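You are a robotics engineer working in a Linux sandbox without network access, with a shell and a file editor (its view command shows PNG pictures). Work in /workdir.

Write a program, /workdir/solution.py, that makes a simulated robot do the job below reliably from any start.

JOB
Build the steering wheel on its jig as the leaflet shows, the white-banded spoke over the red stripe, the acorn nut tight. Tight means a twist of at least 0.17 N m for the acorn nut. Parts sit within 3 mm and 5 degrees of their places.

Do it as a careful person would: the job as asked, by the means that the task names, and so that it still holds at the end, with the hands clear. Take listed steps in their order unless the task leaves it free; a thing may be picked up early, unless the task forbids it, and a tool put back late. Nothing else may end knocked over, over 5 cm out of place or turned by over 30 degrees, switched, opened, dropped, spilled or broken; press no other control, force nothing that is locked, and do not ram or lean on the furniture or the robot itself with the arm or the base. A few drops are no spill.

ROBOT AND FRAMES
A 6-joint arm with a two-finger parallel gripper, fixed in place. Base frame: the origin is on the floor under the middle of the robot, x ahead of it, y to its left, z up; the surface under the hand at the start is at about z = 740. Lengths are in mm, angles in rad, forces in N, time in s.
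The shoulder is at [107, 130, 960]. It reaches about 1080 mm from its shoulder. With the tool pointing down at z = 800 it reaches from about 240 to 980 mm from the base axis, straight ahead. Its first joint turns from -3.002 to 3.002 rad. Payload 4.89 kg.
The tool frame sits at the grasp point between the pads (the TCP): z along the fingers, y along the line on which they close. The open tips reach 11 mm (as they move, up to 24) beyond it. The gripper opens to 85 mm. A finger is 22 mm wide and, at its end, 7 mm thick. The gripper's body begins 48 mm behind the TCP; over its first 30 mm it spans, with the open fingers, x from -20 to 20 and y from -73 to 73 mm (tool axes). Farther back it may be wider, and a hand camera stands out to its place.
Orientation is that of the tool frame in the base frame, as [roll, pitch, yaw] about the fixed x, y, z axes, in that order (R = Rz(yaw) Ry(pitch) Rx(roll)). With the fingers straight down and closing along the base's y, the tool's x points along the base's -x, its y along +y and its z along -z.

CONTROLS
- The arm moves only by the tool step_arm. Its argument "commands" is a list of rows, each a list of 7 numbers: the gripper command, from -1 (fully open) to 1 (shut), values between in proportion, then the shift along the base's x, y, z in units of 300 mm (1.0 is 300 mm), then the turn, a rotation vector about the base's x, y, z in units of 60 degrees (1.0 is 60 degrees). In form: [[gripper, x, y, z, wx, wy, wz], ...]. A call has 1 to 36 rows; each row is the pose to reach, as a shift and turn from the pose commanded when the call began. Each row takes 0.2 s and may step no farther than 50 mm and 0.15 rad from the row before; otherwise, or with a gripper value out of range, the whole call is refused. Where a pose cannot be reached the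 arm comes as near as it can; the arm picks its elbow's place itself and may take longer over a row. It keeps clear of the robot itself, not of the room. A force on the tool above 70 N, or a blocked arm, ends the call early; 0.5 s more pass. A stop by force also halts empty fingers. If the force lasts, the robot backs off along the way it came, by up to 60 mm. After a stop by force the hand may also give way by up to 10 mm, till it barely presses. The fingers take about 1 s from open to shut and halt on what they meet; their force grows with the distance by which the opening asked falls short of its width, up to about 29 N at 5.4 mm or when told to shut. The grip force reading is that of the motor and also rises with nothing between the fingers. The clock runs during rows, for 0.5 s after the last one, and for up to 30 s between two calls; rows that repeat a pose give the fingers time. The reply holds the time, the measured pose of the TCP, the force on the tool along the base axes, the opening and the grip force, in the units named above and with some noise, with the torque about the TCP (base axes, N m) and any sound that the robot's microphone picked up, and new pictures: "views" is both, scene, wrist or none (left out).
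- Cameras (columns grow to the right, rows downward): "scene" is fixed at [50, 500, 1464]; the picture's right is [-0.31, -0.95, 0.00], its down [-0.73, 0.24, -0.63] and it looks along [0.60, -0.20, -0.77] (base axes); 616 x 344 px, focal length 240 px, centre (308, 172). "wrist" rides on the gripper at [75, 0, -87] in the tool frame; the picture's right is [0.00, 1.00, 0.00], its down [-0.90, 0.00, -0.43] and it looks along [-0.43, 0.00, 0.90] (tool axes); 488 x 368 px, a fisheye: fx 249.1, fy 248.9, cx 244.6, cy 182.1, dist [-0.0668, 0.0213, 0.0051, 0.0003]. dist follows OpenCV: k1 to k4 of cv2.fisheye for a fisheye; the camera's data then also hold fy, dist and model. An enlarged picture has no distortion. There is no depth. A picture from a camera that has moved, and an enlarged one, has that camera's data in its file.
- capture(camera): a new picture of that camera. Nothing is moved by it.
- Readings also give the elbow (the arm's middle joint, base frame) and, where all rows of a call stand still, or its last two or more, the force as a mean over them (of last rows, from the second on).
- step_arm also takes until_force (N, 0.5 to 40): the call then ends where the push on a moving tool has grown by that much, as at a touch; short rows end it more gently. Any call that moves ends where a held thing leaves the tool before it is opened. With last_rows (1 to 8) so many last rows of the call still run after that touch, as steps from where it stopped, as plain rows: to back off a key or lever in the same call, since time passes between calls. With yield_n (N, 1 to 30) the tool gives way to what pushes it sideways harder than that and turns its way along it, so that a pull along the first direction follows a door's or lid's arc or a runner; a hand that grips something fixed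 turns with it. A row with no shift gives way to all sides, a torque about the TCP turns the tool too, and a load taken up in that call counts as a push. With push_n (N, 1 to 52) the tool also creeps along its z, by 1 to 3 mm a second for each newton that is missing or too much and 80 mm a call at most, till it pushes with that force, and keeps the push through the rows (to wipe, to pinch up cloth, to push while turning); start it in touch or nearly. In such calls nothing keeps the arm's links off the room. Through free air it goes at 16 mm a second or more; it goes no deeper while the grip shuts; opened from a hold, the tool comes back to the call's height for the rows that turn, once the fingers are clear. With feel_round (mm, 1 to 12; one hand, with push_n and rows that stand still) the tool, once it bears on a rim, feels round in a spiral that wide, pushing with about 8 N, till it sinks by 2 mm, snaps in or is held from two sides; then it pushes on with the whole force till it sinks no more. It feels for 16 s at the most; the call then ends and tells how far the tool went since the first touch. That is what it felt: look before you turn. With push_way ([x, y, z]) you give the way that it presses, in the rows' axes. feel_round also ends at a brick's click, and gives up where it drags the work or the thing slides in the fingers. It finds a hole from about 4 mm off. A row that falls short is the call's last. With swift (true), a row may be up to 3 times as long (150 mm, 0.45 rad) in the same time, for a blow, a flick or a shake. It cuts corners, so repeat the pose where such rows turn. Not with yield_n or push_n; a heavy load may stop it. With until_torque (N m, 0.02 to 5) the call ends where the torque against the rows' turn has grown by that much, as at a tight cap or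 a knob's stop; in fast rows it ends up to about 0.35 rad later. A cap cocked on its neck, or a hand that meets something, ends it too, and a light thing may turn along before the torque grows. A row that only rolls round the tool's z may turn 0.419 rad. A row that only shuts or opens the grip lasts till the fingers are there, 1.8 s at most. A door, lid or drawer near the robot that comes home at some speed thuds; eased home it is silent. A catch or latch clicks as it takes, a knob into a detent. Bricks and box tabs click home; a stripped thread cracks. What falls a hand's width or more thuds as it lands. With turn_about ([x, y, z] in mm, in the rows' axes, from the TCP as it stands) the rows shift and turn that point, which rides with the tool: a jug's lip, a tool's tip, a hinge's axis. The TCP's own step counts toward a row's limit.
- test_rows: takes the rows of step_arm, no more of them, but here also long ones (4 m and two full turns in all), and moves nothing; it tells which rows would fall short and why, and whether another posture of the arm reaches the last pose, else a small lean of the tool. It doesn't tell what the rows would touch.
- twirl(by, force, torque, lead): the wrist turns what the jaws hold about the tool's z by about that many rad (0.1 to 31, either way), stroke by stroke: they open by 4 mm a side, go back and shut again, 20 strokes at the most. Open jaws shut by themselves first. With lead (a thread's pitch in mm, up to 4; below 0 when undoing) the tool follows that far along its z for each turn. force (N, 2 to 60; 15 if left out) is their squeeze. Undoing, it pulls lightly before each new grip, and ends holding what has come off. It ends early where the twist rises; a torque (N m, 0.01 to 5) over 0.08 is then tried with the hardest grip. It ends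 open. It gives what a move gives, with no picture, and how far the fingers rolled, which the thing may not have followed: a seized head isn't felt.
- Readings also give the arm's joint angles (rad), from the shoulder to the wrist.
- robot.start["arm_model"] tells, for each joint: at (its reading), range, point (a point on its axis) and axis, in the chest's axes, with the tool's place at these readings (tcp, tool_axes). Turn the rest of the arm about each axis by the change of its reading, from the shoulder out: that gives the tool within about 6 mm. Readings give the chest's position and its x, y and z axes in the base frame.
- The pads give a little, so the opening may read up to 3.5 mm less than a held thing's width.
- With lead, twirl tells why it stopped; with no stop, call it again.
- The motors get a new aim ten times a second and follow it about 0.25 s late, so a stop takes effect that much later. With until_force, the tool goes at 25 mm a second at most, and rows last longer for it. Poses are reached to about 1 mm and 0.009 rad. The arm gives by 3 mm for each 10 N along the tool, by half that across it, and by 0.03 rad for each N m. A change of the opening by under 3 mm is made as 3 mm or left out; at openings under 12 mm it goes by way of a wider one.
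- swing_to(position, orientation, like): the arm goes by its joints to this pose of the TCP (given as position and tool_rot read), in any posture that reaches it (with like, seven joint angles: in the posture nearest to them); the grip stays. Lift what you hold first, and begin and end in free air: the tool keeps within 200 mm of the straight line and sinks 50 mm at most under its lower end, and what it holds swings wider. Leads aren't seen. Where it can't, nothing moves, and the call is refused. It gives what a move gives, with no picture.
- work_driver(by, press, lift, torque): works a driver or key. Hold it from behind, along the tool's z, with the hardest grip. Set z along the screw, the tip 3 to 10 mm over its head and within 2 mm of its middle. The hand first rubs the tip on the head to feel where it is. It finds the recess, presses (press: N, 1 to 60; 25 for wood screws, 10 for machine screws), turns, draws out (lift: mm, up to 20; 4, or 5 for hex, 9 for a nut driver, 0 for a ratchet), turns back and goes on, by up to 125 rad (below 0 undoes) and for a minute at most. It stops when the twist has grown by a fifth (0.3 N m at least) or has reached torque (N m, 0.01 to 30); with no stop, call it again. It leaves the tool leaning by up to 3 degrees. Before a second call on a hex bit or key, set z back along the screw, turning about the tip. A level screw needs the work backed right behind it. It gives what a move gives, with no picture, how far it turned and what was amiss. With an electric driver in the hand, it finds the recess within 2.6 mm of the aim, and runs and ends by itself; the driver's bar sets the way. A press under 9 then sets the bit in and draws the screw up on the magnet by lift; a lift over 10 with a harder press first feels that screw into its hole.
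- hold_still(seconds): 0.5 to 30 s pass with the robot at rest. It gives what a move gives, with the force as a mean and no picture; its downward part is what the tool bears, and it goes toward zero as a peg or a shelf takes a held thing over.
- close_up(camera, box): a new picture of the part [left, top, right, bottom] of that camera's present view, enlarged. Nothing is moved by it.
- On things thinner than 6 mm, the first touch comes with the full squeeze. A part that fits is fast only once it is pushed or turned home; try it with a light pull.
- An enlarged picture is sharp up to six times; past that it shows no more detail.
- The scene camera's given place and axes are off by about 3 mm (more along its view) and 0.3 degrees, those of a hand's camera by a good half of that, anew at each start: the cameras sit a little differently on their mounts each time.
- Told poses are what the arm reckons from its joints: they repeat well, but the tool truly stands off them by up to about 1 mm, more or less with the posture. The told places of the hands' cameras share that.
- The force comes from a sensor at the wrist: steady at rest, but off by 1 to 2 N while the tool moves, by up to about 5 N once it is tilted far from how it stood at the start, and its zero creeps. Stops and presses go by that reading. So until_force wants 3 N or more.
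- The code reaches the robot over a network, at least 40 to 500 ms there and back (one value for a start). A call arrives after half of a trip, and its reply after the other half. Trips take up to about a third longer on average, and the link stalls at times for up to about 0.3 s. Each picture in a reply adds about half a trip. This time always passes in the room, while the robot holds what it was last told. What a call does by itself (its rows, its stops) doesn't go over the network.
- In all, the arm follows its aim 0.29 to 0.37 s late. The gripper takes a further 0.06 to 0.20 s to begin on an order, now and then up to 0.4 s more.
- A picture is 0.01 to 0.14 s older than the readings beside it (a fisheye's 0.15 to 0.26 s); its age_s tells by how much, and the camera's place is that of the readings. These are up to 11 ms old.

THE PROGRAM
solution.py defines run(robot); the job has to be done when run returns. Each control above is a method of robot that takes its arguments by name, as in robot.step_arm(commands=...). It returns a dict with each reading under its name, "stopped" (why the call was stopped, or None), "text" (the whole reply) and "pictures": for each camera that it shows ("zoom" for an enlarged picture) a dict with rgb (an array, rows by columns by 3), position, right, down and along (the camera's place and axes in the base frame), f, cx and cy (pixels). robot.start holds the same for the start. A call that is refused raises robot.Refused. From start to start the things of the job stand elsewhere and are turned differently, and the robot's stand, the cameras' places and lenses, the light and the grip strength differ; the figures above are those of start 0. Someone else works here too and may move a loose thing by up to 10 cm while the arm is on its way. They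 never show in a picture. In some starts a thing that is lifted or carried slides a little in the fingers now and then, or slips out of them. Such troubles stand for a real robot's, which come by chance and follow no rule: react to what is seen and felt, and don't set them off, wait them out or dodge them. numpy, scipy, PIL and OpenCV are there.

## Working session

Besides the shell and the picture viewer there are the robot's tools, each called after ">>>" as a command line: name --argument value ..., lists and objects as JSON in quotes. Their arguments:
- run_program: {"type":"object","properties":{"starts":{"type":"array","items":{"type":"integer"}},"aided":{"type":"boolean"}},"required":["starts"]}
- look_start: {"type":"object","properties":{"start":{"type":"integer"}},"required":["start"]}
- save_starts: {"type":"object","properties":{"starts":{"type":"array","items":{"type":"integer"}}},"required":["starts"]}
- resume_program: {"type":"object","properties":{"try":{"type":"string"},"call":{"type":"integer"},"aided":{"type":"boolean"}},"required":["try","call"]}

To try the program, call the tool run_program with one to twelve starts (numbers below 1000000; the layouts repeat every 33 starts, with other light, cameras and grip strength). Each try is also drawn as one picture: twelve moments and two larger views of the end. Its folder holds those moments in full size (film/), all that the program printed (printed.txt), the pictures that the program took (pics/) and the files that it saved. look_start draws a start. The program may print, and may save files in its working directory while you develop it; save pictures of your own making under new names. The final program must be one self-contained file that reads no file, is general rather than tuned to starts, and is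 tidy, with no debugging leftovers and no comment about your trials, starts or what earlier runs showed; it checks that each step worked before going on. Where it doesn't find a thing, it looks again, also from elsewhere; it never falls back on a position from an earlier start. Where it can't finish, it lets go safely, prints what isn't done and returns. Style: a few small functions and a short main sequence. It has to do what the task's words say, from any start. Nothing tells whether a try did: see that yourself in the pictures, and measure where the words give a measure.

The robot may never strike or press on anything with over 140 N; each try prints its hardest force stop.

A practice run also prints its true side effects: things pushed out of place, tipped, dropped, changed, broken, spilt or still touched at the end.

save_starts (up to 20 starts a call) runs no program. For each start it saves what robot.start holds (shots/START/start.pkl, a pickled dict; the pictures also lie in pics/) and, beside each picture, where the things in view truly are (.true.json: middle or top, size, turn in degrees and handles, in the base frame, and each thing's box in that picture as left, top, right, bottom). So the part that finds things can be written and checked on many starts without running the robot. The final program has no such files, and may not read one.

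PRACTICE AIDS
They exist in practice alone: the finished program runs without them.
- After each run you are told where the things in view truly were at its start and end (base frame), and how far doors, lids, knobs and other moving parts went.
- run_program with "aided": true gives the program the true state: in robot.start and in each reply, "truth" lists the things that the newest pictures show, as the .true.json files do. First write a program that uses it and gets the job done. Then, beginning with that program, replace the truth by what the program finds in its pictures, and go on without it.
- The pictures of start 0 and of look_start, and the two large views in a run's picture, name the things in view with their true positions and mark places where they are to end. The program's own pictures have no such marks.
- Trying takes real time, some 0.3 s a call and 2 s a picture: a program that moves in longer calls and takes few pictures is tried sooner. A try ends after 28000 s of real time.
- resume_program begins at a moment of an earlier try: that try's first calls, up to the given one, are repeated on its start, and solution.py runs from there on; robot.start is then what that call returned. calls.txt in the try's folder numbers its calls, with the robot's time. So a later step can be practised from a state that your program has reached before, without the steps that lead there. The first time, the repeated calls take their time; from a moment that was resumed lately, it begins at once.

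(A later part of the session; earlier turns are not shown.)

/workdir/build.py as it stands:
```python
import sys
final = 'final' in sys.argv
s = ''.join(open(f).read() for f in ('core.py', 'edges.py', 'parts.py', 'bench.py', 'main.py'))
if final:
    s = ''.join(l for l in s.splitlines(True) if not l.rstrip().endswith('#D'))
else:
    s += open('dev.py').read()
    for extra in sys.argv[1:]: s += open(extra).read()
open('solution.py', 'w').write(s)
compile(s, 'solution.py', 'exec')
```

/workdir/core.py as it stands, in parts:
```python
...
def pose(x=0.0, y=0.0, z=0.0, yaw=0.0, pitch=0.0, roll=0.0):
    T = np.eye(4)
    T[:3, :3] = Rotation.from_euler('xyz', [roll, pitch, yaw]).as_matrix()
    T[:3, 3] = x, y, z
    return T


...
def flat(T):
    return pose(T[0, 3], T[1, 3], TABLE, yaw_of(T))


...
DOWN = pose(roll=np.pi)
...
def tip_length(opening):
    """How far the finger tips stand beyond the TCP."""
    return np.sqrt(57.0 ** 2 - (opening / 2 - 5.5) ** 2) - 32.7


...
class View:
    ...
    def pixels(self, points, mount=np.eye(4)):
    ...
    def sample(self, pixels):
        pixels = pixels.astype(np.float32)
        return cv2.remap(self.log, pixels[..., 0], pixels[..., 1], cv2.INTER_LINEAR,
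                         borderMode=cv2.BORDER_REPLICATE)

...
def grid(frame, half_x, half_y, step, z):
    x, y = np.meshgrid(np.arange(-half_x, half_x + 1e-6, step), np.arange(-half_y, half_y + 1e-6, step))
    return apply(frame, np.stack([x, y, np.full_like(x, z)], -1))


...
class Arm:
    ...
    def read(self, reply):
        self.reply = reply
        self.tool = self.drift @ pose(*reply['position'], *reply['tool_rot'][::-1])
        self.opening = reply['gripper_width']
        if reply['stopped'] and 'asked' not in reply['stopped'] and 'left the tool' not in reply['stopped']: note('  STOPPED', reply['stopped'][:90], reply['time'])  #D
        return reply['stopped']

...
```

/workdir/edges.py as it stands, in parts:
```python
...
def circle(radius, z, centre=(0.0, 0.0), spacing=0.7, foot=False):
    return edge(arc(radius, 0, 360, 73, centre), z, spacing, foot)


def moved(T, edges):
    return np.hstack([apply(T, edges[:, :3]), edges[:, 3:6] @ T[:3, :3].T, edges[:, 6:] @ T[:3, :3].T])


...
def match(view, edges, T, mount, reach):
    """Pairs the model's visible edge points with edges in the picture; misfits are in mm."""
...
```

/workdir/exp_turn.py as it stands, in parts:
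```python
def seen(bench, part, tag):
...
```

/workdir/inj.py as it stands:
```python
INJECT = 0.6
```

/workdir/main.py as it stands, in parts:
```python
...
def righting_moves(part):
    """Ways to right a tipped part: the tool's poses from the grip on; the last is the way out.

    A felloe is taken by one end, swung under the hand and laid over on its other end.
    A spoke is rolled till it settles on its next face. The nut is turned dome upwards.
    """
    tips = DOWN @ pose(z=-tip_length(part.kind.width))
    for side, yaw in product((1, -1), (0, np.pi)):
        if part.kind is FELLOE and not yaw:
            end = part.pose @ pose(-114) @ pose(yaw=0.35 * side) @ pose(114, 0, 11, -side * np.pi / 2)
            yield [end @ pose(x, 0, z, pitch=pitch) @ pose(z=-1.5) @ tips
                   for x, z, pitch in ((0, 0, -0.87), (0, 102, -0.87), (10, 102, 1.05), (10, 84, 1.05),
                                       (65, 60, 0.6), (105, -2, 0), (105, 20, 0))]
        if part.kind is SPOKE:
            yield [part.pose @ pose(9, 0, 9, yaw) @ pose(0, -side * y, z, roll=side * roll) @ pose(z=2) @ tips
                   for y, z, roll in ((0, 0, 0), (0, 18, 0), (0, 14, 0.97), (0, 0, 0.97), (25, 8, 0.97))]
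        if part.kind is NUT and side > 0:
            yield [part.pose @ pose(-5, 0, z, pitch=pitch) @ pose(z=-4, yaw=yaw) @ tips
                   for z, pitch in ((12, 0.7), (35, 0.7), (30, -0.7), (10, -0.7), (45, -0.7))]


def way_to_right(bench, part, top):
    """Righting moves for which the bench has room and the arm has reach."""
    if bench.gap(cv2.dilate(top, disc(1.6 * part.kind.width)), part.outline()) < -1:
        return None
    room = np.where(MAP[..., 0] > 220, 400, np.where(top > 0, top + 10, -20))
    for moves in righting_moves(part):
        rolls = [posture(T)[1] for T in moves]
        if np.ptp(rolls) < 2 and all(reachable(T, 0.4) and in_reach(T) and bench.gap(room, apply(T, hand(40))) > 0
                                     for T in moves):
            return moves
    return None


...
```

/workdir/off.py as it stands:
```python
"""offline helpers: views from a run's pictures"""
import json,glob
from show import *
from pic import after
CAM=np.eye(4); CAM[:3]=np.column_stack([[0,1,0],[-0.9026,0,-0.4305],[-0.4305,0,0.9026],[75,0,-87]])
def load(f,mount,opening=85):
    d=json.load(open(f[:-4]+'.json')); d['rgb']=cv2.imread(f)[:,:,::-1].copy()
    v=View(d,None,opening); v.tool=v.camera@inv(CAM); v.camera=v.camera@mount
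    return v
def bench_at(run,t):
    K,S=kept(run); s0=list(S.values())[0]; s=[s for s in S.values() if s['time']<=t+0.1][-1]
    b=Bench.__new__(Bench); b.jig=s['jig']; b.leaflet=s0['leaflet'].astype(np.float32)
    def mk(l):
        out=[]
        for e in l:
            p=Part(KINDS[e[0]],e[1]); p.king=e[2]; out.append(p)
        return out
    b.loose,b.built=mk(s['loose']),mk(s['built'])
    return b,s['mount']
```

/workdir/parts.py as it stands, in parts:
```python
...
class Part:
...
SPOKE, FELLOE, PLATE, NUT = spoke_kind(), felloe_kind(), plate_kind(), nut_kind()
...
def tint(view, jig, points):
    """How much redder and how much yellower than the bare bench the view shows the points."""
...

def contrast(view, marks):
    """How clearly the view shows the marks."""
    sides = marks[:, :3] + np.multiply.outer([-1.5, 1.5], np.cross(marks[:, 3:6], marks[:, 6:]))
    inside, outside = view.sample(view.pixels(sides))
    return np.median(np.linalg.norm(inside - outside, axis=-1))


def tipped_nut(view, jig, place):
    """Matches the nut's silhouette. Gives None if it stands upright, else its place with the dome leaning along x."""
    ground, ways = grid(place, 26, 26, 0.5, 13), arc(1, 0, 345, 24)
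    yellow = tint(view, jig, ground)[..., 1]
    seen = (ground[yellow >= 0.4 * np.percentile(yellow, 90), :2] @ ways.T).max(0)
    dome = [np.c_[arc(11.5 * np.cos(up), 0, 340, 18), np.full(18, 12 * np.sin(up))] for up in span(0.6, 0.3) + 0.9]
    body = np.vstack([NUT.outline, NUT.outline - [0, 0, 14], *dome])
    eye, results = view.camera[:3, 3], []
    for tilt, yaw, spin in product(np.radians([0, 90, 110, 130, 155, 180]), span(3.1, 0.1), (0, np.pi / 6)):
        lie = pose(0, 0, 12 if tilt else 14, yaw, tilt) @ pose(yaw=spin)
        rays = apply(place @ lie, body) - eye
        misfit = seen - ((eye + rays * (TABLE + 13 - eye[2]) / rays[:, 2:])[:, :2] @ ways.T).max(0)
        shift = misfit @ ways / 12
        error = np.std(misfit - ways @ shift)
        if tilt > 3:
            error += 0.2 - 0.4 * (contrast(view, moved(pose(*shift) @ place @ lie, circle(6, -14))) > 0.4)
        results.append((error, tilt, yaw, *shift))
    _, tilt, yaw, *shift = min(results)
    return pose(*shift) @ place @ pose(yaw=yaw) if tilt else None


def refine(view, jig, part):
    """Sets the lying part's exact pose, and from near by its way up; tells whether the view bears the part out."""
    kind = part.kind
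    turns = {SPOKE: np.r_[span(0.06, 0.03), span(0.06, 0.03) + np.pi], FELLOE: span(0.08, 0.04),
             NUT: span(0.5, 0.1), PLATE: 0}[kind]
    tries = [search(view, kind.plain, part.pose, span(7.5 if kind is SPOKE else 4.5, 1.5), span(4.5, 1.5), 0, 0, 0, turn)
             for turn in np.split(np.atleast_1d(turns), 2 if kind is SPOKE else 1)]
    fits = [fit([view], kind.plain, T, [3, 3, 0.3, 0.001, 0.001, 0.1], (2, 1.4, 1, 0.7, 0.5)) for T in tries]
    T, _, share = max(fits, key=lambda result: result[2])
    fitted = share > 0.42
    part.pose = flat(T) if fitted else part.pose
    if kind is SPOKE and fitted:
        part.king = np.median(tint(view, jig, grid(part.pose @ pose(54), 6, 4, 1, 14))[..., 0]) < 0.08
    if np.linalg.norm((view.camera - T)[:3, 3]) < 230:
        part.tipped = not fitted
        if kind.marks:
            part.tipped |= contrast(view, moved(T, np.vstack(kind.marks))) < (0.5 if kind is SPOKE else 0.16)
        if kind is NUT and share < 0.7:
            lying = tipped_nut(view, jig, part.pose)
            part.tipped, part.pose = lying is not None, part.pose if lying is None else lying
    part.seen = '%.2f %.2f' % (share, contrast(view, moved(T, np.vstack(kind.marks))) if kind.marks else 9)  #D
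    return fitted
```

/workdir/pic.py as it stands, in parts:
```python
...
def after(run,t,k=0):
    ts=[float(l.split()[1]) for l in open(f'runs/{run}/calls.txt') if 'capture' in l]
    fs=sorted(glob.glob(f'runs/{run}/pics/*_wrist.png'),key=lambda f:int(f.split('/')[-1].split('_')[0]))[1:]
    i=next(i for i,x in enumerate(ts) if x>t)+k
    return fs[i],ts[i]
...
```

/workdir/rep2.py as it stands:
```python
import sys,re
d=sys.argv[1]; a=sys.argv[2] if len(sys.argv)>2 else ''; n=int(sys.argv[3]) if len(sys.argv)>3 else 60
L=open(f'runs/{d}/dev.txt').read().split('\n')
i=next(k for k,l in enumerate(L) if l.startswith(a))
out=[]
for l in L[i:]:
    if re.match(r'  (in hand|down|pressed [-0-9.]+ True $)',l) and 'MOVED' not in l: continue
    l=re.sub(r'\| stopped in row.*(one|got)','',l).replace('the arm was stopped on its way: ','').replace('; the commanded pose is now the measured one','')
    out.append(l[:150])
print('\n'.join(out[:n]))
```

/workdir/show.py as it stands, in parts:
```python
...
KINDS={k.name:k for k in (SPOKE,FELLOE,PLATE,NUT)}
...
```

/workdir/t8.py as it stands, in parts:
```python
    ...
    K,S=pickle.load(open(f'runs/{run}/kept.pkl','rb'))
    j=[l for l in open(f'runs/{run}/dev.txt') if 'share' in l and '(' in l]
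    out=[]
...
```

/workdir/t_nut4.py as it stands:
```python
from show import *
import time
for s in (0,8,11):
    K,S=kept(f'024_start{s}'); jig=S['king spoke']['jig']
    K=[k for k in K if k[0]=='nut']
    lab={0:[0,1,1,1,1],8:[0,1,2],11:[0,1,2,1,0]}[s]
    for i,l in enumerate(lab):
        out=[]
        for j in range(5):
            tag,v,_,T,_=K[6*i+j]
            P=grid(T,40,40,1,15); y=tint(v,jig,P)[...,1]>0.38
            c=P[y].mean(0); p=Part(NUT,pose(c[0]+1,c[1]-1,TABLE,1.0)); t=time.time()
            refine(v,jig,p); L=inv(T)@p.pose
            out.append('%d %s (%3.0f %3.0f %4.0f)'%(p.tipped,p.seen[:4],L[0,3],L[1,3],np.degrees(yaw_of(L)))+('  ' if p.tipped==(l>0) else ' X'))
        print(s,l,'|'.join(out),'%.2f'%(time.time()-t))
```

```bash
cd /workdir && cat > ed.py <<'E'
def sub(f, a, b, n=1):
    s=open(f).read(); assert s.count(a)>=1, (f,a); open(f,'w').write(s.replace(a,b) if n==0 else s.replace(a,b,n))
def cut(f, a, b, new):
    s=open(f).read(); i=s.index(a); j=s.index(b,i) if b else len(s); open(f,'w').write(s[:i]+new+s[j:])
E
python - <<'E'
from ed import *
cut('parts.py','def contrast(','def tipped_nut','''def contrast(view, marks):
    """By how much the picture is brighter on the outer side of each mark than on its inner side."""
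    sides = marks[:, :3] + np.multiply.outer([-1.5, 1.5], np.cross(marks[:, 3:6], marks[:, 6:]))
    inside, outside = view.sample(view.pixels(sides))
    return (outside - inside)[:, 1]


''')
sub('parts.py','''            error += 0.2 - 0.4 * (contrast(view, moved(pose(*shift) @ place @ lie, circle(6, -14))) > 0.4)
''','''            hole = moved(pose(*shift) @ place @ lie @ pose(z=-14, roll=np.pi), circle(6, 0))
            error += 0.2 - 0.4 * (np.percentile(contrast(view, hole), 25) > 0.2)
''')
sub('parts.py',"part.tipped |= contrast(view, moved(T, np.vstack(kind.marks))) < (0.5 if kind is SPOKE else 0.16)","part.tipped |= np.median(np.abs(contrast(view, moved(T, np.vstack(kind.marks))))) < kind.contrast")
sub('parts.py',"contrast(view, moved(T, np.vstack(kind.marks))) if kind.marks else 9","np.median(np.abs(contrast(view, moved(T, np.vstack(kind.marks))))) if kind.marks else 9")
sub('parts.py',"kind.contrast","(0.3 if kind is SPOKE else 0.12)")
cut('main.py','    tips = DOWN @ pose(z=-tip_length(part.kind.width))','def way_to_right','''    tips = DOWN @ pose(z=-tip_length(part.kind.width))
    if part.kind is FELLOE:
        for side in (1, -1):
            end = part.pose @ pose(-114) @ pose(yaw=0.35 * side) @ pose(114, 0, 11, -side * np.pi / 2)
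            yield [end @ pose(x, 0, z, pitch=pitch) @ pose(z=-1.5) @ tips
                   for x, z, pitch in ((0, 0, -0.87), (0, 102, -0.87), (10, 102, 1.05), (10, 84, 1.05),
                                       (65, 60, 0.6), (105, -2, 0), (105, 20, 0))]
    elif part.kind is SPOKE:
        for side, yaw in product((1, -1), (0, np.pi)):
            yield [part.pose @ pose(9, 0, 9, yaw) @ pose(0, -side * y, z, roll=side * roll) @ pose(z=2) @ tips
                   for y, z, roll in ((0, 0, 0), (0, 18, 0), (0, 14, 0.97), (0, 0, 0.97), (25, 8, 0.97))]
    elif part.kind is NUT:
        yield [part.pose @ pose(-5, 0, z, np.pi, pitch) @ pose(z=-4) @ tips
               for z, pitch in ((12, -0.7), (35, -0.7), (30, 0.7), (10, 0.7), (45, 0.7))]


''')
E
python build.py inj.py; python t_nut4.py; cat > t_con.py <<'E'
from off import *
# contrast (green channel) of near looks in earlier runs: upright vs tipped
import re
for run in ['023_start7','023_start10','023_start9','023_start11','022_start3','022_start1','022_start4']:
    L=open(f'runs/{run}/dev.txt').read().split('\n'); b,m=bench_at(run,60); out={}
    for a,g in zip(L,L[1:]):
        r=re.match(r' approach (spoke|felloe) \((-?\d+) (-?\d+) (-?\d+)d\) (\w+) .*contrast ([\d.]+)',a)
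        if r and g.startswith('  gripped'):
            f,t=after(run,float(g.split()[-1]),-1); v=load(f,m)
            p=Part(KINDS[r[1]],b.jig@pose(float(r[2]),float(r[3]),0,np.radians(float(r[4])))); refine(v,b.jig,p)
            out.setdefault(r[1][0]+('T' if float(r[6])<0.16 else ''),[]).append(p.seen.replace('0.','.').replace(' ','/'))
    print(run); [print('  ',k,*v) for k,v in out.items()]
E
python t_con.py
```

```text
0 0 0 0.88 (  0  -0   60)  |0 0.77 ( -0  -0   61)  |0 0.80 ( -0   0   61)  |0 0.55 (  0  -1   71)  |0 0.80 ( -1  -1   59)   0.04
0 1 1 0.48 (-11   0 -179)  |1 0.43 (-11  -0 -180)  |1 0.40 (-13   0 -179)  |1 0.38 ( -4   0 -179)  |1 0.46 (-12   0 -175)   0.10
0 1 1 0.42 (-16  -0    1)  |1 0.43 (-15  -1    3)  |1 0.49 (-15  -1    2)  |1 0.57 (-17   1  172)  |1 0.43 (-15  -1    4)   0.10
0 1 1 0.45 (-21  -1    1)  |1 0.35 (-21  -0    3)  |1 0.49 (-21  -0    1)  |1 0.46 (-20   2   23)  |1 0.46 (-21  -0    7)   0.10
0 1 1 0.47 (-27   0    8)  |1 0.56 (-27   0    7)  |1 0.42 (-27  -0    4)  |1 0.53 (-37  -3 -157)  |1 0.44 (-27  -0    8)   0.10
8 0 0 0.85 ( -0   1   61)  |0 0.80 ( -0   1   61)  |0 0.93 ( -0   1   61)  |0 0.50 (  0   2  103)  |0 0.99 ( -1   1   60)   0.04
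8 1 1 0.44 ( -7  -0  179)  |1 0.38 ( -7  -1  176)  |1 0.29 ( -6  -1 -178)  |1 0.50 ( -5  -1 -176)  |1 0.54 ( -7   0  180)   0.10
8 2 1 0.57 ( -7   4  157)  |1 0.45 (  0   0 -149)  |1 0.54 (  1   0  -88)  |0 0.71 (  2   0   61) X|1 0.51 (  0   0 -180)   0.10
11 0 0 0.65 (  1   1   60)  |0 0.63 (  0   1   60)  |0 0.62 (  0   1   60)  |0 0.36 (  8   0   78)  |0 0.69 ( -1   1   63)   0.09
11 1 1 0.47 (-12  -1  180)  |1 0.33 (-12  -1 -179)  |1 0.35 (-13  -1 -179)  |1 0.45 ( -4  -0  178)  |1 0.41 (-13  -0 -179)   0.10
11 2 1 0.29 (  0  -1    4)  |1 0.45 ( -0  -2    3)  |1 0.51 ( -1  -1   -2)  |1 0.36 (  3  -1    4)  |1 0.63 ( -1  -1   -0)   0.09
11 1 1 0.35 (  8  -0   -2)  |1 0.36 (  8  -0   -2)  |1 0.48 (  9   0   10)  |1 0.51 (  8  -0   -0)  |1 0.58 (  7  -0    2)   0.10
11 0 0 0.78 (  0   0   60)  |0 0.72 ( -0   1   59)  |0 0.65 (  0   1   60)  |0 0.49 ( -0  -1   81)  |0 0.63 ( -1   0   61)   0.09
023_start7
   s .66/.92 .76/.97 .75/1.28 .84/1.04 .72/.98 .81/1.00 .76/1.00 .70/.76
   f .58/.36 .62/.08 .65/.30 .48/.19 .60/.07 .51/.44 .48/.31 .53/.18 .48/.51 .46/.55 .59/.27 .56/.14
   fT .62/.02 .52/.02 .56/.02
023_start10
   s .74/1.14 .92/1.32 .72/1.29 .84/1.26 .82/1.36 .79/1.47 .83/1.19 .80/1.03 .83/1.55
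   sT .78/.02 .87/.03
   f .72/.48 .63/.50 .71/.38 .77/.64 .78/.61 .50/.18 .75/.29 .67/.55 .80/.25 .74/.33 .77/.35 .83/.30 .72/.43
   fT .75/.03 .62/.02
023_start9
   s .75/.63 .79/1.04 .79/.98 .73/1.26 .61/1.06 .66/.86 .79/1.23 .75/1.10
   f .66/.25 .63/.26 .68/.15 .60/.35 .56/.24 .51/.42 .67/.11 .64/.12 .51/.46 .63/.19
   sT .77/.04 .79/.01 .84/.02
   fT .44/.03 .65/.03 .60/.03
023_start11
   s .83/.93 .83/.96 .80/1.25 .80/1.32 .76/1.20 .77/.88 .85/.89 .87/1.03 .74/1.26 .85/1.29
   sT .76/.01 .72/.02 .87/.01 .74/.02 .90/.01
   f .58/.55 .58/.38 .47/.29 .58/.24 .56/.44 .49/.31 .64/.19 .49/.36 .56/.34 .57/.21 .58/.32 .42/.24
022_start3
   s .91/.94 .79/1.29 .86/.97 .83/1.23 .77/1.18 .72/1.35
   f .60/.57 .66/.43 .80/.30 .77/.49 .72/.46 .62/.54
022_start1
   s .76/1.17 .81/1.04 .64/1.25 .85/1.08 .90/1.35 .71/.83
   f .55/.56 .51/.49 .59/.58 .51/.18 .71/.17 .60/.19 .66/.19
022_start4
   s .82/1.20 .71/1.58 .77/1.53 .80/1.35 .70/1.10 .82/1.47
   f .61/.57 .63/.58 .60/.57 .72/.53 .53/.38 .54/.36 .64/.32
```

```bash
cd /workdir && python - <<'E'
from ed import *
sub('parts.py','''    """By how much the picture is brighter on the outer side of each mark than on its inner side."""''','''    """By how much each colour is brighter on the outer side of each mark than on its inner side."""''')
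sub('parts.py',"    return (outside - inside)[:, 1]\n","    return outside - inside\n")
sub('parts.py',"np.percentile(contrast(view, hole), 25)","np.percentile(contrast(view, hole)[:, 1], 25)")
cut('parts.py',"    fitted = share > 0.42\n",None,'''    near = np.linalg.norm((view.camera - T)[:3, 3]) < 230
    marked = kind.marks and np.median(np.linalg.norm(contrast(view, moved(T, np.vstack(kind.marks))), axis=1))
    upright = marked > (0.5 if kind is SPOKE else 0.16) if kind.marks else share > 0.42
    fitted = share > 0.42 or near and upright
    if fitted:
        part.pose = flat(T)
        part.king = kind is SPOKE and np.median(tint(view, jig, grid(part.pose @ pose(54), 6, 4, 1, 14))[..., 0]) < 0.08
    if near:
        part.tipped = not upright
    if near and kind is NUT and share < 0.7:
        part.pose, part.tipped = nut_lie(view, jig, part.pose)
    part.seen = '%.2f %.2f' % (share, marked or 9)  #D
    return fitted
''')
sub('parts.py','''def tipped_nut(view, jig, place):
    """Matches the nut's silhouette. Gives None if it stands upright, else its place with the dome leaning along x."""''','''def nut_lie(view, jig, place):
    """Matches the nut's silhouette: its place, and whether it is tipped. If so, its dome leans along x."""''')
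sub('parts.py',"    return pose(*shift) @ place @ pose(yaw=yaw) if tilt else None\n","    return (pose(*shift) @ place @ pose(yaw=yaw), True) if tilt else (place, False)\n")
E
python build.py inj.py; python t_nut4.py | grep -c X; python t_con.py | grep -v "^   s "
```

```text
1
023_start7
   f .58/.47 .62/.37 .65/.37 .48/.33 .60/.36 .51/.57 .48/.39 .53/.32 .48/.67 .46/.76 .59/.35 .56/.29
   fT .62/.05 .52/.04 .56/.04
023_start10
   sT .78/.05 .87/.06
   f .72/.64 .63/.65 .71/.47 .77/.97 .78/.83 .50/.35 .75/.46 .67/.76 .80/.37 .74/.57 .77/.63 .83/.41 .72/.59
   fT .75/.05 .62/.04
023_start9
   f .66/.43 .63/.36 .68/.30 .60/.44 .56/.56 .51/.57 .67/.31 .64/.32 .51/.58 .63/.30
   sT .77/.09 .79/.02 .84/.03
   fT .44/.05 .65/.05 .60/.05
023_start11
   sT .76/.03 .72/.04 .87/.02 .74/.04 .90/.02
   f .58/.76 .58/.47 .47/.38 .58/.33 .56/.57 .49/.37 .64/.34 .49/.44 .56/.40 .57/.31 .58/.53 .42/.35
022_start3
   f .60/.78 .66/.55 .80/.37 .77/.64 .72/.59 .62/.72
022_start1
   f .55/.74 .51/.65 .59/.82 .51/.38 .71/.34 .60/.31 .66/.30
022_start4
   f .61/.76 .63/.77 .60/.78 .72/.73 .53/.54 .54/.43 .64/.50
```

>>> run_program --starts '[6,8,9,11,15,16,17,18]'

```text
start 6: the program ran to its end; ended at 1874 s after 778 calls; force stops 0; side effects: none; picture: runs/025_start6/film.png
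truly, at the start (base frame, mm): king spoke middle [719.0, 453.0, 749.0], turned -24.0 degrees; wheel spoke middle [447.0, 410.0, 749.0], turned 129.0 degrees; wheel spoke middle [238.0, 342.0, 749.0], turned -50.0 degrees; wheel spoke middle [536.0, 522.0, 749.0], turned -119.0 degrees; wheel spoke middle [306.0, 341.0, 749.0], turned 135.0 degrees; wheel spoke middle [330.0, 427.0, 749.0], turned 130.0 degrees; rim felloe middle [641.0, 39.0, 749.0], turned 51.0 degrees; rim felloe middle [1036.0, -199.0, 749.0], turned -163.0 degrees; rim felloe middle [805.0, 36.0, 749.0], turned 49.0 degrees; rim felloe middle [858.0, -143.0, 749.0], turned 48.0 degrees; rim felloe middle [879.0, 120.0, 749.0], turned 143.0 degrees; rim felloe middle [941.0, -73.0, 749.0], turned 35.0 degrees; hub plate middle [847.0, 256.0, 748.0], turned 36.0 degrees; acorn nut middle [969.0, 5.0, 753.0], turned 163.0 degrees
truly, at the end (base frame, mm): king spoke middle [726.0, 303.0, 769.0], turned 45.0 degrees; wheel spoke middle [680.0, 126.0, 769.0], turned -75.0 degrees; wheel spoke middle [578.0, 153.0, 769.0], turned -135.0 degrees; wheel spoke middle [625.0, 329.0, 769.0], turned 105.0 degrees; wheel spoke middle [754.0, 200.0, 769.0], turned -15.0 degrees; wheel spoke middle [550.0, 255.0, 769.0], turned 165.0 degrees; rim felloe middle [548.0, 255.0, 778.0], turned 165.0 degrees; rim felloe middle [756.0, 200.0, 778.0], turned -15.0 degrees; rim felloe middle [728.0, 305.0, 778.0], turned 45.0 degrees; rim felloe middle [680.0, 124.0, 778.0], turned -75.0 degrees; rim felloe middle [624.0, 332.0, 778.0], turned 105.0 degrees; rim felloe middle [576.0, 152.0, 778.0], turned -134.0 degrees; hub plate middle [651.0, 228.0, 785.0], turned 30.0 degrees; acorn nut middle [652.0,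 228.0, 806.0], turned 127.0 degrees

start 8: the program ran to its end; ended at 1774 s after 716 calls; force stops 0; side effects: none; picture: runs/025_start8/film.png
truly, at the start (base frame, mm): king spoke middle [309.0, 343.0, 749.0], turned 135.0 degrees; wheel spoke middle [511.0, 487.0, 749.0], turned -25.0 degrees; wheel spoke middle [467.0, 283.0, 749.0], turned -144.0 degrees; wheel spoke middle [386.0, 414.0, 749.0], turned 4.0 degrees; wheel spoke middle [336.0, 144.0, 749.0], turned 132.0 degrees; wheel spoke middle [285.0, 279.0, 749.0], turned 146.0 degrees; rim felloe middle [618.0, -45.0, 749.0], turned 154.0 degrees; rim felloe middle [939.0, -192.0, 749.0], turned -134.0 degrees; rim felloe middle [684.0, -184.0, 749.0], turned 7.0 degrees; rim felloe middle [826.0, -192.0, 749.0], turned 45.0 degrees; rim felloe middle [761.0, 6.0, 749.0], turned 25.0 degrees; rim felloe middle [1016.0, -27.0, 749.0], turned 121.0 degrees; hub plate middle [822.0, 122.0, 748.0], turned -161.0 degrees; acorn nut middle [989.0, 90.0, 753.0], turned 104.0 degrees
truly, at the end (base frame, mm): king spoke middle [655.0, 231.0, 769.0], turned 45.0 degrees; wheel spoke middle [609.0, 56.0, 769.0], turned -75.0 degrees; wheel spoke middle [507.0, 83.0, 769.0], turned -135.0 degrees; wheel spoke middle [480.0, 184.0, 769.0], turned 165.0 degrees; wheel spoke middle [554.0, 258.0, 769.0], turned 105.0 degrees; wheel spoke middle [682.0, 130.0, 769.0], turned -15.0 degrees; rim felloe middle [553.0, 261.0, 778.0], turned 105.0 degrees; rim felloe middle [609.0, 54.0, 778.0], turned -75.0 degrees; rim felloe middle [477.0, 185.0, 778.0], turned 165.0 degrees; rim felloe middle [506.0, 81.0, 778.0], turned -135.0 degrees; rim felloe middle [658.0, 233.0, 778.0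], turned 45.0 degrees; rim felloe middle [686.0, 130.0, 778.0], turned -15.0 degrees; hub plate middle [582.0, 157.0, 785.0], turned 100.0 degrees; acorn nut middle [581.0, 157.0, 806.0], turned 65.0 degrees

start 9: the program ran to its end; ended at 2777 s after 1248 calls; force stops 0; side effects: none; picture: runs/025_start9/film.png
truly, at the start (base frame, mm): king spoke middle [346.0, 292.0, 749.0], turned 137.0 degrees; wheel spoke middle [365.0, 442.0, 749.0], turned 136.0 degrees; wheel spoke middle [444.0, 576.0, 749.0], turned -94.0 degrees; wheel spoke middle [604.0, 374.0, 749.0], turned -33.0 degrees; wheel spoke middle [390.0, 102.0, 749.0], turned -65.0 degrees; wheel spoke middle [234.0, 306.0, 749.0], turned 136.0 degrees; rim felloe middle [911.0, 69.0, 749.0], turned -85.0 degrees; rim felloe middle [823.0, -327.0, 749.0], turned 11.0 degrees; rim felloe middle [595.0, -42.0, 749.0], turned 118.0 degrees; rim felloe middle [745.0, -176.0, 749.0], turned 28.0 degrees; rim felloe middle [701.0, -65.0, 749.0], turned -48.0 degrees; rim felloe middle [915.0, -150.0, 749.0], turned -4.0 degrees; hub plate middle [779.0, 157.0, 748.0], turned 25.0 degrees; acorn nut middle [796.0, -55.0, 753.0], turned -60.0 degrees
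truly, at the end (base frame, mm): king spoke middle [656.0, 231.0, 769.0], turned 45.0 degrees; wheel spoke middle [608.0, 57.0, 769.0], turned -75.0 degrees; wheel spoke middle [507.0, 82.0, 769.0], turned -135.0 degrees; wheel spoke middle [554.0, 259.0, 769.0], turned 105.0 degrees; wheel spoke middle [683.0, 130.0, 769.0], turned -15.0 degrees; wheel spoke middle [480.0, 184.0, 769.0], turned 165.0 degrees; rim felloe middle [477.0, 185.0, 778.0], turned 165.0 degrees; rim felloe middle [609.0, 53.0, 778.0], turned -75.0 degrees; rim felloe middle [554.0, 260.0, 778.0], turned 105.0 degrees; rim felloe middle [629.0, -30.0, 762.0], turned -93.0 degrees; rim felloe middle [657.0, 233.0, 778.0], turned 44.0 degrees; rim felloe middle [505.0, 80.0, 778.0], turned -135.0 degrees; hub plate middle [419.0, 359.0, 748.0], turned 24.0 degrees; acorn nut middle [749.0, -103.0, 753.0], turned -69.0 degrees
Not done: felloe 6, hub plate, acorn nut (the felloe is not in the fingers).

start 11: the program ran to its end; ended at 1924 s after 758 calls; force stops 0; side effects: none; picture: runs/025_start11/film.png
truly, at the start (base frame, mm): king spoke middle [288.0, 507.0, 749.0], turned 135.0 degrees; wheel spoke middle [330.0, 571.0, 749.0], turned 116.0 degrees; wheel spoke middle [457.0, 432.0, 749.0], turned -119.0 degrees; wheel spoke middle [535.0, 565.0, 749.0], turned -39.0 degrees; wheel spoke middle [268.0, 458.0, 749.0], turned 132.0 degrees; wheel spoke middle [241.0, 394.0, 749.0], turned 123.0 degrees; rim felloe middle [852.0, 239.0, 749.0], turned -132.0 degrees; rim felloe middle [795.0, -156.0, 749.0], turned 60.0 degrees; rim felloe middle [668.0, 32.0, 749.0], turned 134.0 degrees; rim felloe middle [847.0, -53.0, 749.0], turned 57.0 degrees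; rim felloe middle [419.0, 223.0, 749.0], turned -141.0 degrees; rim felloe middle [923.0, 37.0, 749.0], turned 42.0 degrees; hub plate middle [746.0, 189.0, 748.0], turned -163.0 degrees; acorn nut middle [664.0, 116.0, 753.0], turned 145.0 degrees
truly, at the end (base frame, mm): king spoke middle [655.0, 373.0, 769.0], turned 45.0 degrees; wheel spoke middle [480.0, 326.0, 769.0], turned 165.0 degrees; wheel spoke middle [608.0, 197.0, 769.0], turned -75.0 degrees; wheel spoke middle [554.0, 400.0, 769.0], turned 105.0 degrees; wheel spoke middle [682.0, 272.0, 769.0], turned -15.0 degrees; wheel spoke middle [507.0, 224.0, 769.0], turned -135.0 degrees; rim felloe middle [608.0, 194.0, 778.0], turned -75.0 degrees; rim felloe middle [686.0, 271.0, 778.0], turned -15.0 degrees; rim felloe middle [553.0, 402.0, 778.0], turned 105.0 degrees; rim felloe middle [506.0, 222.0, 778.0], turned -136.0 degrees; rim felloe middle [657.0, 375.0, 778.0], turned 46.0 degrees; rim felloe middle [477.0, 326.0, 778.0], turned 165.0 degrees; hub plate middle [581.0, 299.0, 785.0], turned -155.0 degrees; acorn nut middle [581.0, 298.0, 806.0], turned 81.0 degrees

start 15: the program ran to its end; ended at 1938 s after 833 calls; force stops 0; side effects: none; picture: runs/025_start15/film.png
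truly, at the start (base frame, mm): king spoke middle [545.0, 615.0, 749.0], turned 117.0 degrees; wheel spoke middle [257.0, 554.0, 749.0], turned 92.0 degrees; wheel spoke middle [382.0, 558.0, 749.0], turned 135.0 degrees; wheel spoke middle [443.0, 715.0, 749.0], turned -127.0 degrees; wheel spoke middle [338.0, 348.0, 749.0], turned 149.0 degrees; wheel spoke middle [175.0, 465.0, 749.0], turned -56.0 degrees; rim felloe middle [577.0, 105.0, 749.0], turned 51.0 degrees; rim felloe middle [820.0, -197.0, 749.0], turned -22.0 degrees; rim felloe middle [735.0, 58.0, 749.0], turned 50.0 degrees; rim felloe middle [1040.0, -16.0, 749.0], turned -46.0 degrees; rim felloe middle [774.0, 124.0, 749.0], turned 50.0 degrees; rim felloe middle [848.0, -26.0, 749.0], turned 137.0 degrees; hub plate middle [860.0, 230.0, 748.0], turned -16.0 degrees; acorn nut middle [745.0, 374.0, 753.0], turned 153.0 degrees
truly, at the end (base frame, mm): king spoke middle [656.0, 373.0, 769.0], turned 45.0 degrees; wheel spoke middle [507.0, 224.0, 769.0], turned -135.0 degrees; wheel spoke middle [481.0, 325.0, 769.0], turned 165.0 degrees; wheel spoke middle [682.0, 271.0, 769.0], turned -15.0 degrees; wheel spoke middle [554.0, 400.0, 769.0], turned 105.0 degrees; wheel spoke middle [609.0, 197.0, 769.0], turned -75.0 degrees; rim felloe middle [478.0, 326.0, 778.0], turned 166.0 degrees; rim felloe middle [610.0, 194.0, 778.0], turned -75.0 degrees; rim felloe middle [553.0, 403.0, 778.0], turned 105.0 degrees; rim felloe middle [686.0, 271.0, 778.0], turned -15.0 degrees; rim felloe middle [658.0, 375.0, 778.0], turned 45.0 degrees; rim felloe middle [506.0, 222.0, 778.0], turned -135.0 degrees; hub plate middle [581.0, 298.0, 786.0], turned -14.0 degrees; acorn nut middle [657.0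, 304.0, 764.0], turned 50.0 degrees; leaflet middle [875.0, 532.0, 873.0], turned -50.0 degrees
Not done: acorn nut (the acorn nut lies where it cannot be gripped).

start 16: the program ran to its end; ended at 2254 s after 1071 calls; force stops 0; side effects: none; picture: runs/025_start16/film.png
truly, at the start (base frame, mm): king spoke middle [267.0, 507.0, 749.0], turned -50.0 degrees; wheel spoke middle [275.0, 364.0, 749.0], turned 171.0 degrees; wheel spoke middle [504.0, 634.0, 749.0], turned 154.0 degrees; wheel spoke middle [706.0, 408.0, 749.0], turned 142.0 degrees; wheel spoke middle [477.0, 499.0, 749.0], turned -74.0 degrees; wheel spoke middle [362.0, 258.0, 749.0], turned -131.0 degrees; rim felloe middle [628.0, -76.0, 749.0], turned -81.0 degrees; rim felloe middle [870.0, -207.0, 749.0], turned 102.0 degrees; rim felloe middle [676.0, 32.0, 749.0], turned 49.0 degrees; rim felloe middle [1011.0, 31.0, 749.0], turned -38.0 degrees; rim felloe middle [753.0, 103.0, 749.0], turned 69.0 degrees; rim felloe middle [812.0, -64.0, 749.0], turned 7.0 degrees; hub plate middle [812.0, 223.0, 748.0], turned 85.0 degrees
truly, at the end (base frame, mm): king spoke middle [656.0, 302.0, 769.0], turned 45.0 degrees; wheel spoke middle [608.0, 126.0, 769.0], turned -75.0 degrees; wheel spoke middle [683.0, 200.0, 769.0], turned -15.0 degrees; wheel spoke middle [508.0, 153.0, 769.0], turned -135.0 degrees; wheel spoke middle [480.0, 255.0, 769.0], turned 165.0 degrees; wheel spoke middle [554.0, 330.0, 769.0], turned 105.0 degrees; rim felloe middle [553.0, 332.0, 778.0], turned 105.0 degrees; rim felloe middle [609.0, 123.0, 778.0], turned -75.0 degrees; rim felloe middle [505.0, 151.0, 778.0], turned -135.0 degrees; rim felloe middle [685.0, 200.0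, 778.0], turned -15.0 degrees; rim felloe middle [657.0, 303.0, 778.0], turned 45.0 degrees; rim felloe middle [478.0, 255.0, 778.0], turned 165.0 degrees; hub plate middle [880.0, 133.0, 770.0], turned 82.0 degrees; acorn nut middle [879.0, 133.0, 753.0], turned 38.0 degrees; leaflet middle [886.0, 464.0, 873.0], turned -41.0 degrees; masking tape middle [1182.0, 9.0, 758.0], turned -31.0 degrees
Not done: hub plate, acorn nut (the fingers met something on their way to the hub plate).

start 17: the program ran to its end; ended at 1761 s after 793 calls; force stops 0; side effects: none; picture: runs/025_start17/film.png
truly, at the start (base frame, mm): king spoke middle [401.0, 301.0, 749.0], turned 31.0 degrees; wheel spoke middle [280.0, 486.0, 749.0], turned -17.0 degrees; wheel spoke middle [506.0, 565.0, 749.0], turned -34.0 degrees; wheel spoke middle [767.0, 254.0, 749.0], turned -45.0 degrees; wheel spoke middle [316.0, 156.0, 749.0], turned 144.0 degrees; wheel spoke middle [241.0, 361.0, 749.0], turned -48.0 degrees; rim felloe middle [626.0, -117.0, 749.0], turned 32.0 degrees; rim felloe middle [740.0, -221.0, 749.0], turned -121.0 degrees; rim felloe middle [717.0, -82.0, 749.0], turned 45.0 degrees; rim felloe middle [853.0, -194.0, 749.0], turned 52.0 degrees; rim felloe middle [757.0, -31.0, 749.0], turned 47.0 degrees; rim felloe middle [1002.0, 109.0, 749.0], turned -112.0 degrees; hub plate middle [794.0, 93.0, 748.0], turned 165.0 degrees; acorn nut middle [938.0, -86.0, 753.0], turned -137.0 degrees
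truly, at the end (base frame, mm): king spoke middle [655.0, 231.0, 769.0], turned 45.0 degrees; wheel spoke middle [706.0, 124.0, 770.0], turned -11.0 degrees; wheel spoke middle [609.0, 55.0, 769.0], turned -75.0 degrees; wheel spoke middle [480.0, 184.0, 769.0], turned 165.0 degrees; wheel spoke middle [555.0, 258.0, 769.0], turned 105.0 degrees; wheel spoke middle [507.0, 83.0, 769.0], turned -135.0 degrees; rim felloe middle [478.0, 184.0, 778.0], turned 165.0 degrees; rim felloe middle [686.0, 129.0, 783.0], turned -15.0 degrees; rim felloe middle [554.0, 261.0, 778.0], turned 105.0 degrees; rim felloe middle [609.0, 54.0, 778.0], turned -75.0 degrees; rim felloe middle [657.0, 233.0, 778.0], turned 45.0 degrees; rim felloe middle [505.0, 82.0, 778.0], turned -135.0 degrees; hub plate middle [814.0, 65.0, 755.0], turned 145.0 degrees; acorn nut middle [938.0, -86.0, 753.0], turned -137.0 degrees; leaflet middle [851.0, 431.0, 873.0], turned -49.0 degrees
Not done: spoke 6, felloe 6, hub plate, acorn nut (the fingers met something on their way to the spoke).

start 18: the program ran to its end; ended at 2075 s after 904 calls; force stops 0; side effects: none; picture: runs/025_start18/film.png
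truly, at the start (base frame, mm): king spoke middle [393.0, 467.0, 749.0], turned 135.0 degrees; wheel spoke middle [338.0, 660.0, 749.0], turned -32.0 degrees; wheel spoke middle [627.0, 584.0, 749.0], turned -53.0 degrees; wheel spoke middle [523.0, 558.0, 749.0], turned 157.0 degrees; wheel spoke middle [234.0, 446.0, 749.0], turned 137.0 degrees; wheel spoke middle [293.0, 461.0, 749.0], turned 140.0 degrees; rim felloe middle [854.0, -68.0, 749.0], turned 29.0 degrees; rim felloe middle [608.0, 134.0, 749.0], turned -56.0 degrees; rim felloe middle [714.0, 65.0, 749.0], turned 5.0 degrees; rim felloe middle [1068.0, 185.0, 749.0], turned 102.0 degrees; rim felloe middle [815.0, 137.0, 749.0], turned 57.0 degrees; rim felloe middle [1012.0, 55.0, 749.0], turned 47.0 degrees; hub plate middle [861.0, 298.0, 748.0], turned -91.0 degrees; acorn nut middle [884.0, 174.0, 753.0], turned 84.0 degrees
truly, at the end (base frame, mm): king spoke middle [691.0, 408.0, 769.0], turned 45.0 degrees; wheel spoke middle [717.0, 307.0, 769.0], turned -15.0 degrees; wheel spoke middle [516.0, 361.0, 769.0], turned 165.0 degrees; wheel spoke middle [590.0, 435.0, 769.0], turned 105.0 degrees; wheel spoke middle [643.0, 233.0, 769.0], turned -75.0 degrees; wheel spoke middle [542.0, 259.0, 769.0], turned -135.0 degrees; rim felloe middle [513.0, 361.0, 778.0], turned 165.0 degrees; rim felloe middle [541.0, 258.0, 778.0], turned -136.0 degrees; rim felloe middle [693.0, 409.0, 778.0], turned 45.0 degrees; rim felloe middle [644.0, 231.0, 778.0], turned -75.0 degrees; rim felloe middle [589.0, 438.0, 778.0], turned 104.0 degrees; rim felloe middle [721.0, 306.0, 778.0], turned -15.0 degrees; hub plate middle [617.0, 334.0, 785.0], turned -146.0 degrees; acorn nut middle [617.0,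 334.0, 806.0], turned 80.0 degrees
```

```bash
cd /workdir
grep -c "INJECTED\|held thing left" runs/025_*/dev.txt | tr '\n' ' '; echo; for s in 6 8 9 11 15 16 17 18; do echo -n "$s: "; grep TROUBLE runs/025_start$s/dev.txt | grep -v "INJECTED\|on its way" | awk -F'|' '{print $1}' | sed 's/  TROUBLE //' | uniq -c | tr -s ' ' | tr '\n' ';'; echo; done; python rep2.py 025_start9 'felloe 6' 30 | cut -c1-130; echo; python rep2.py 025_start17 'felloe 6' 45 | cut -c1-130
```

```text
runs/025_start11/dev.txt:12 runs/025_start15/dev.txt:8 runs/025_start16/dev.txt:7 runs/025_start17/dev.txt:7 runs/025_start18/dev.txt:11 runs/025_start6/dev.txt:12 runs/025_start8/dev.txt:11 runs/025_start9/dev.txt:9 
6: 
8: 
9:  2 the felloe is not in the fingers ; 1 the felloe 6 was not found ; 1 the felloe is not in the fingers ; 1 the felloe 6 was not found ; 1 the felloe is not in the fingers ; 1 the felloe 6 was not found ; 1 the felloe is not in the fingers ; 1 the felloe 6 was not found ; 1 the felloe is not in the fingers ; 1 the felloe 6 was not found ; 1 the felloe is not in the fingers ; 1 the felloe 6 was not found ; 1 the felloe is not in the fingers ; 1 the felloe 6 was not found ; 1 the felloe is not in the fingers ; 1 the felloe 6 was not found ; 2 the felloe is not in the fingers ;
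11:  1 the spoke is not in the fingers ; 2 the fingers met something on their way to the felloe ; 1 the hub plate is not in the fingers ;
15:  16 the acorn nut lies where it cannot be gripped ;
16:  1 the felloe is not in the fingers ; 13 the fingers met something on their way to the hub plate ; 1 the hub plate is not in the fingers ; 2 the fingers met something on their way to the hub plate ;
17:  1 a move was refused: row 1 steps farther than a row can; nothing moved ; 1 the felloe does not go home ; 2 the felloe is not in the fingers ; 1 the spoke does not go home ; 12 the fingers met something on their way to the spoke ;
18:  1 the felloe does not go into its place ; 1 the hub plate does not sit in the fingers as it should ;
felloe 6 1500.3
  SURVEY
  SURVEY
 approach felloe (-118 -172 -110d) insert [ -1. -16.  25.] 50 seen 0.43 0.04 
  LOST from sight 3 2
  SURVEY
  SURVEY
  TROUBLE the felloe 6 was not found | None (0 -416 90d) 290 1599.6
  COUNT 14 ['felloe']
  STRAY look [] 1618.6
  STRAY look [(0.58, 'felloe', '(-116 -162 -108d)')] 1618.6
  pressed 25.4 True HIGH
  STRAY felloe (-116 -162 -108d) 25 [ 0. -0. 25.]
  gripped 19.2 1.9 [7.5, -10.2, 0.0] 1643.4
  TROUBLE the felloe is not in the fingers | None (-117 -166 161d) 51 1643.4
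  COUNT 14 ['felloe']
  STRAY look [] 1664.6
  STRAY look [] 1664.6
  STRAY look [] 1684.1
  changed [0.06, 0.07, 0.27, 0.17, 0.02, 0.0, 0.01, 0.16, 0.01, 0.18, 0.0]
  CHECK spoke (52 -91 -60d)
  SURVEY
  SURVEY
  TROUBLE the felloe 6 was not found | None (0 -416 90d) 291 1749.1
  COUNT 14 ['felloe']
  STRAY look [] 1768.0
  STRAY look [(0.51, 'felloe', '(-114 -166 -108d)')] 1768.0
  pressed 25.8 True HIGH
  STRAY felloe (-114 -166 -108d) 26 [-0. -8. 27.]
  gripped 18.4 5.3 [2.9, -4.7, -0.5] 1795.5

felloe 6 868.7
 approach felloe (-182 -70 -14d) set_down [-0.  0. 25.] 50 seen 0.55 0.09 tipped
 approach felloe (-182 -70 -14d) set_down [-0.  0. 25.] 50 seen 0.54 0.09 tipped
  gripped 32.5 2.0 [0.7, -0.2, -0.1] 882.7
  set down at (-140 -240 43d)
 approach felloe (-140 -240 43d) turn_over [-13. -55.  25.] 48 seen 0.54 0.09 tipped
 approach felloe (-138 -241 43d) turn_over [-13. -55.  25.] 48 seen 0.60 0.06 tipped
  gripped 32.5 9.5 [0.9, -0.1, 0.5] 905.2
  TURN over felloe (-138 -241 43d)
 approach felloe (-149 -224 -2d) insert [ 0.  0. 25.] 50 seen 0.59 0.52 
 approach felloe (-149 -224 -2d) insert [ 0.  0. 25.] 50 seen 0.73 0.61 
  gripped 32.5 1.6 [0.3, -0.7, -0.2] 947.0
hub plate 971.4
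 approach hub plate (121 -242 0d) insert [-0. -0. 28.] 54 seen 0.81 9.00 
 approach hub plate (121 -240 -0d) insert [-0. -0. 28.] 54 seen 0.74 9.00 
  gripped 36.0 5.0 [0.2, 0.4, 0.4] 984.2
  TROUBLE INJECTED drop | None (12 -24 137d) 109 988.4
  COUNT 14 []
  changed [0.06, 0.06, 0.1, 0.14, 0.09, 0.65, 0.08, 0.03, 0.03, 0.01, 0.04, 0.59]
  CHECK felloe (57 -99 -60d)
  pressed 5.2 True HIGH
  WORKED in [-0.8 -0.4 -2.1] [1.0, 0.3, 4.7] None
  pressed 5.8 True HIGH
  WORKED in [ 0.  -0.3 -2.7] [2.4, -0.3, 2.2] None
  pressed 6.0 True HIGH
  WORKED in [ 0.  -0.4 -3.1] [0.5, -1.4, 2.7] None
  pressed 5.8 True HIGH
  TROUBLE the felloe does not go home | None (55 -95 -150d) 73 1049.5
  COUNT 13 ['felloe']
  STRAY look [(0.43, 'felloe', '(50 -88 124d)'), (0.38, 'felloe', '(76 -72 -52d)')] 1071.1
  pressed 37.0 True HIGH
  STRAY felloe (50 -88 124d) 37 [-0.  0. 25.]
  gripped 0.0 10.5 [0.7, -0.5, 8.9] 1094.2
  TROUBLE the felloe is not in the fingers | None (51 -88 -146d) 75 1094.2
  COUNT 13 ['felloe']
  STRAY look [(0.38, 'felloe', '(52 -88 124d)')] 1114.0
  pressed 35.9 True HIGH
  STRAY felloe (52 -88 124d) 36 [ 0. -0. 25.]
  gripped 0.0 11.0 [-1.0, 0.4, 10.9] 1137.8
  TROUBLE the felloe is not in the fingers | None (52 -88 34d) 75 1137.8
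  COUNT 13 ['felloe']
  STRAY look [] 1155.0
  STRAY look [] 1155.0
  STRAY look [] 1175.8
  changed [0.07, 0.07, 0.09, 0.09, 0.05, 0.61, 0.07, 0.03, 0.02, 0.02, 0.04]
```

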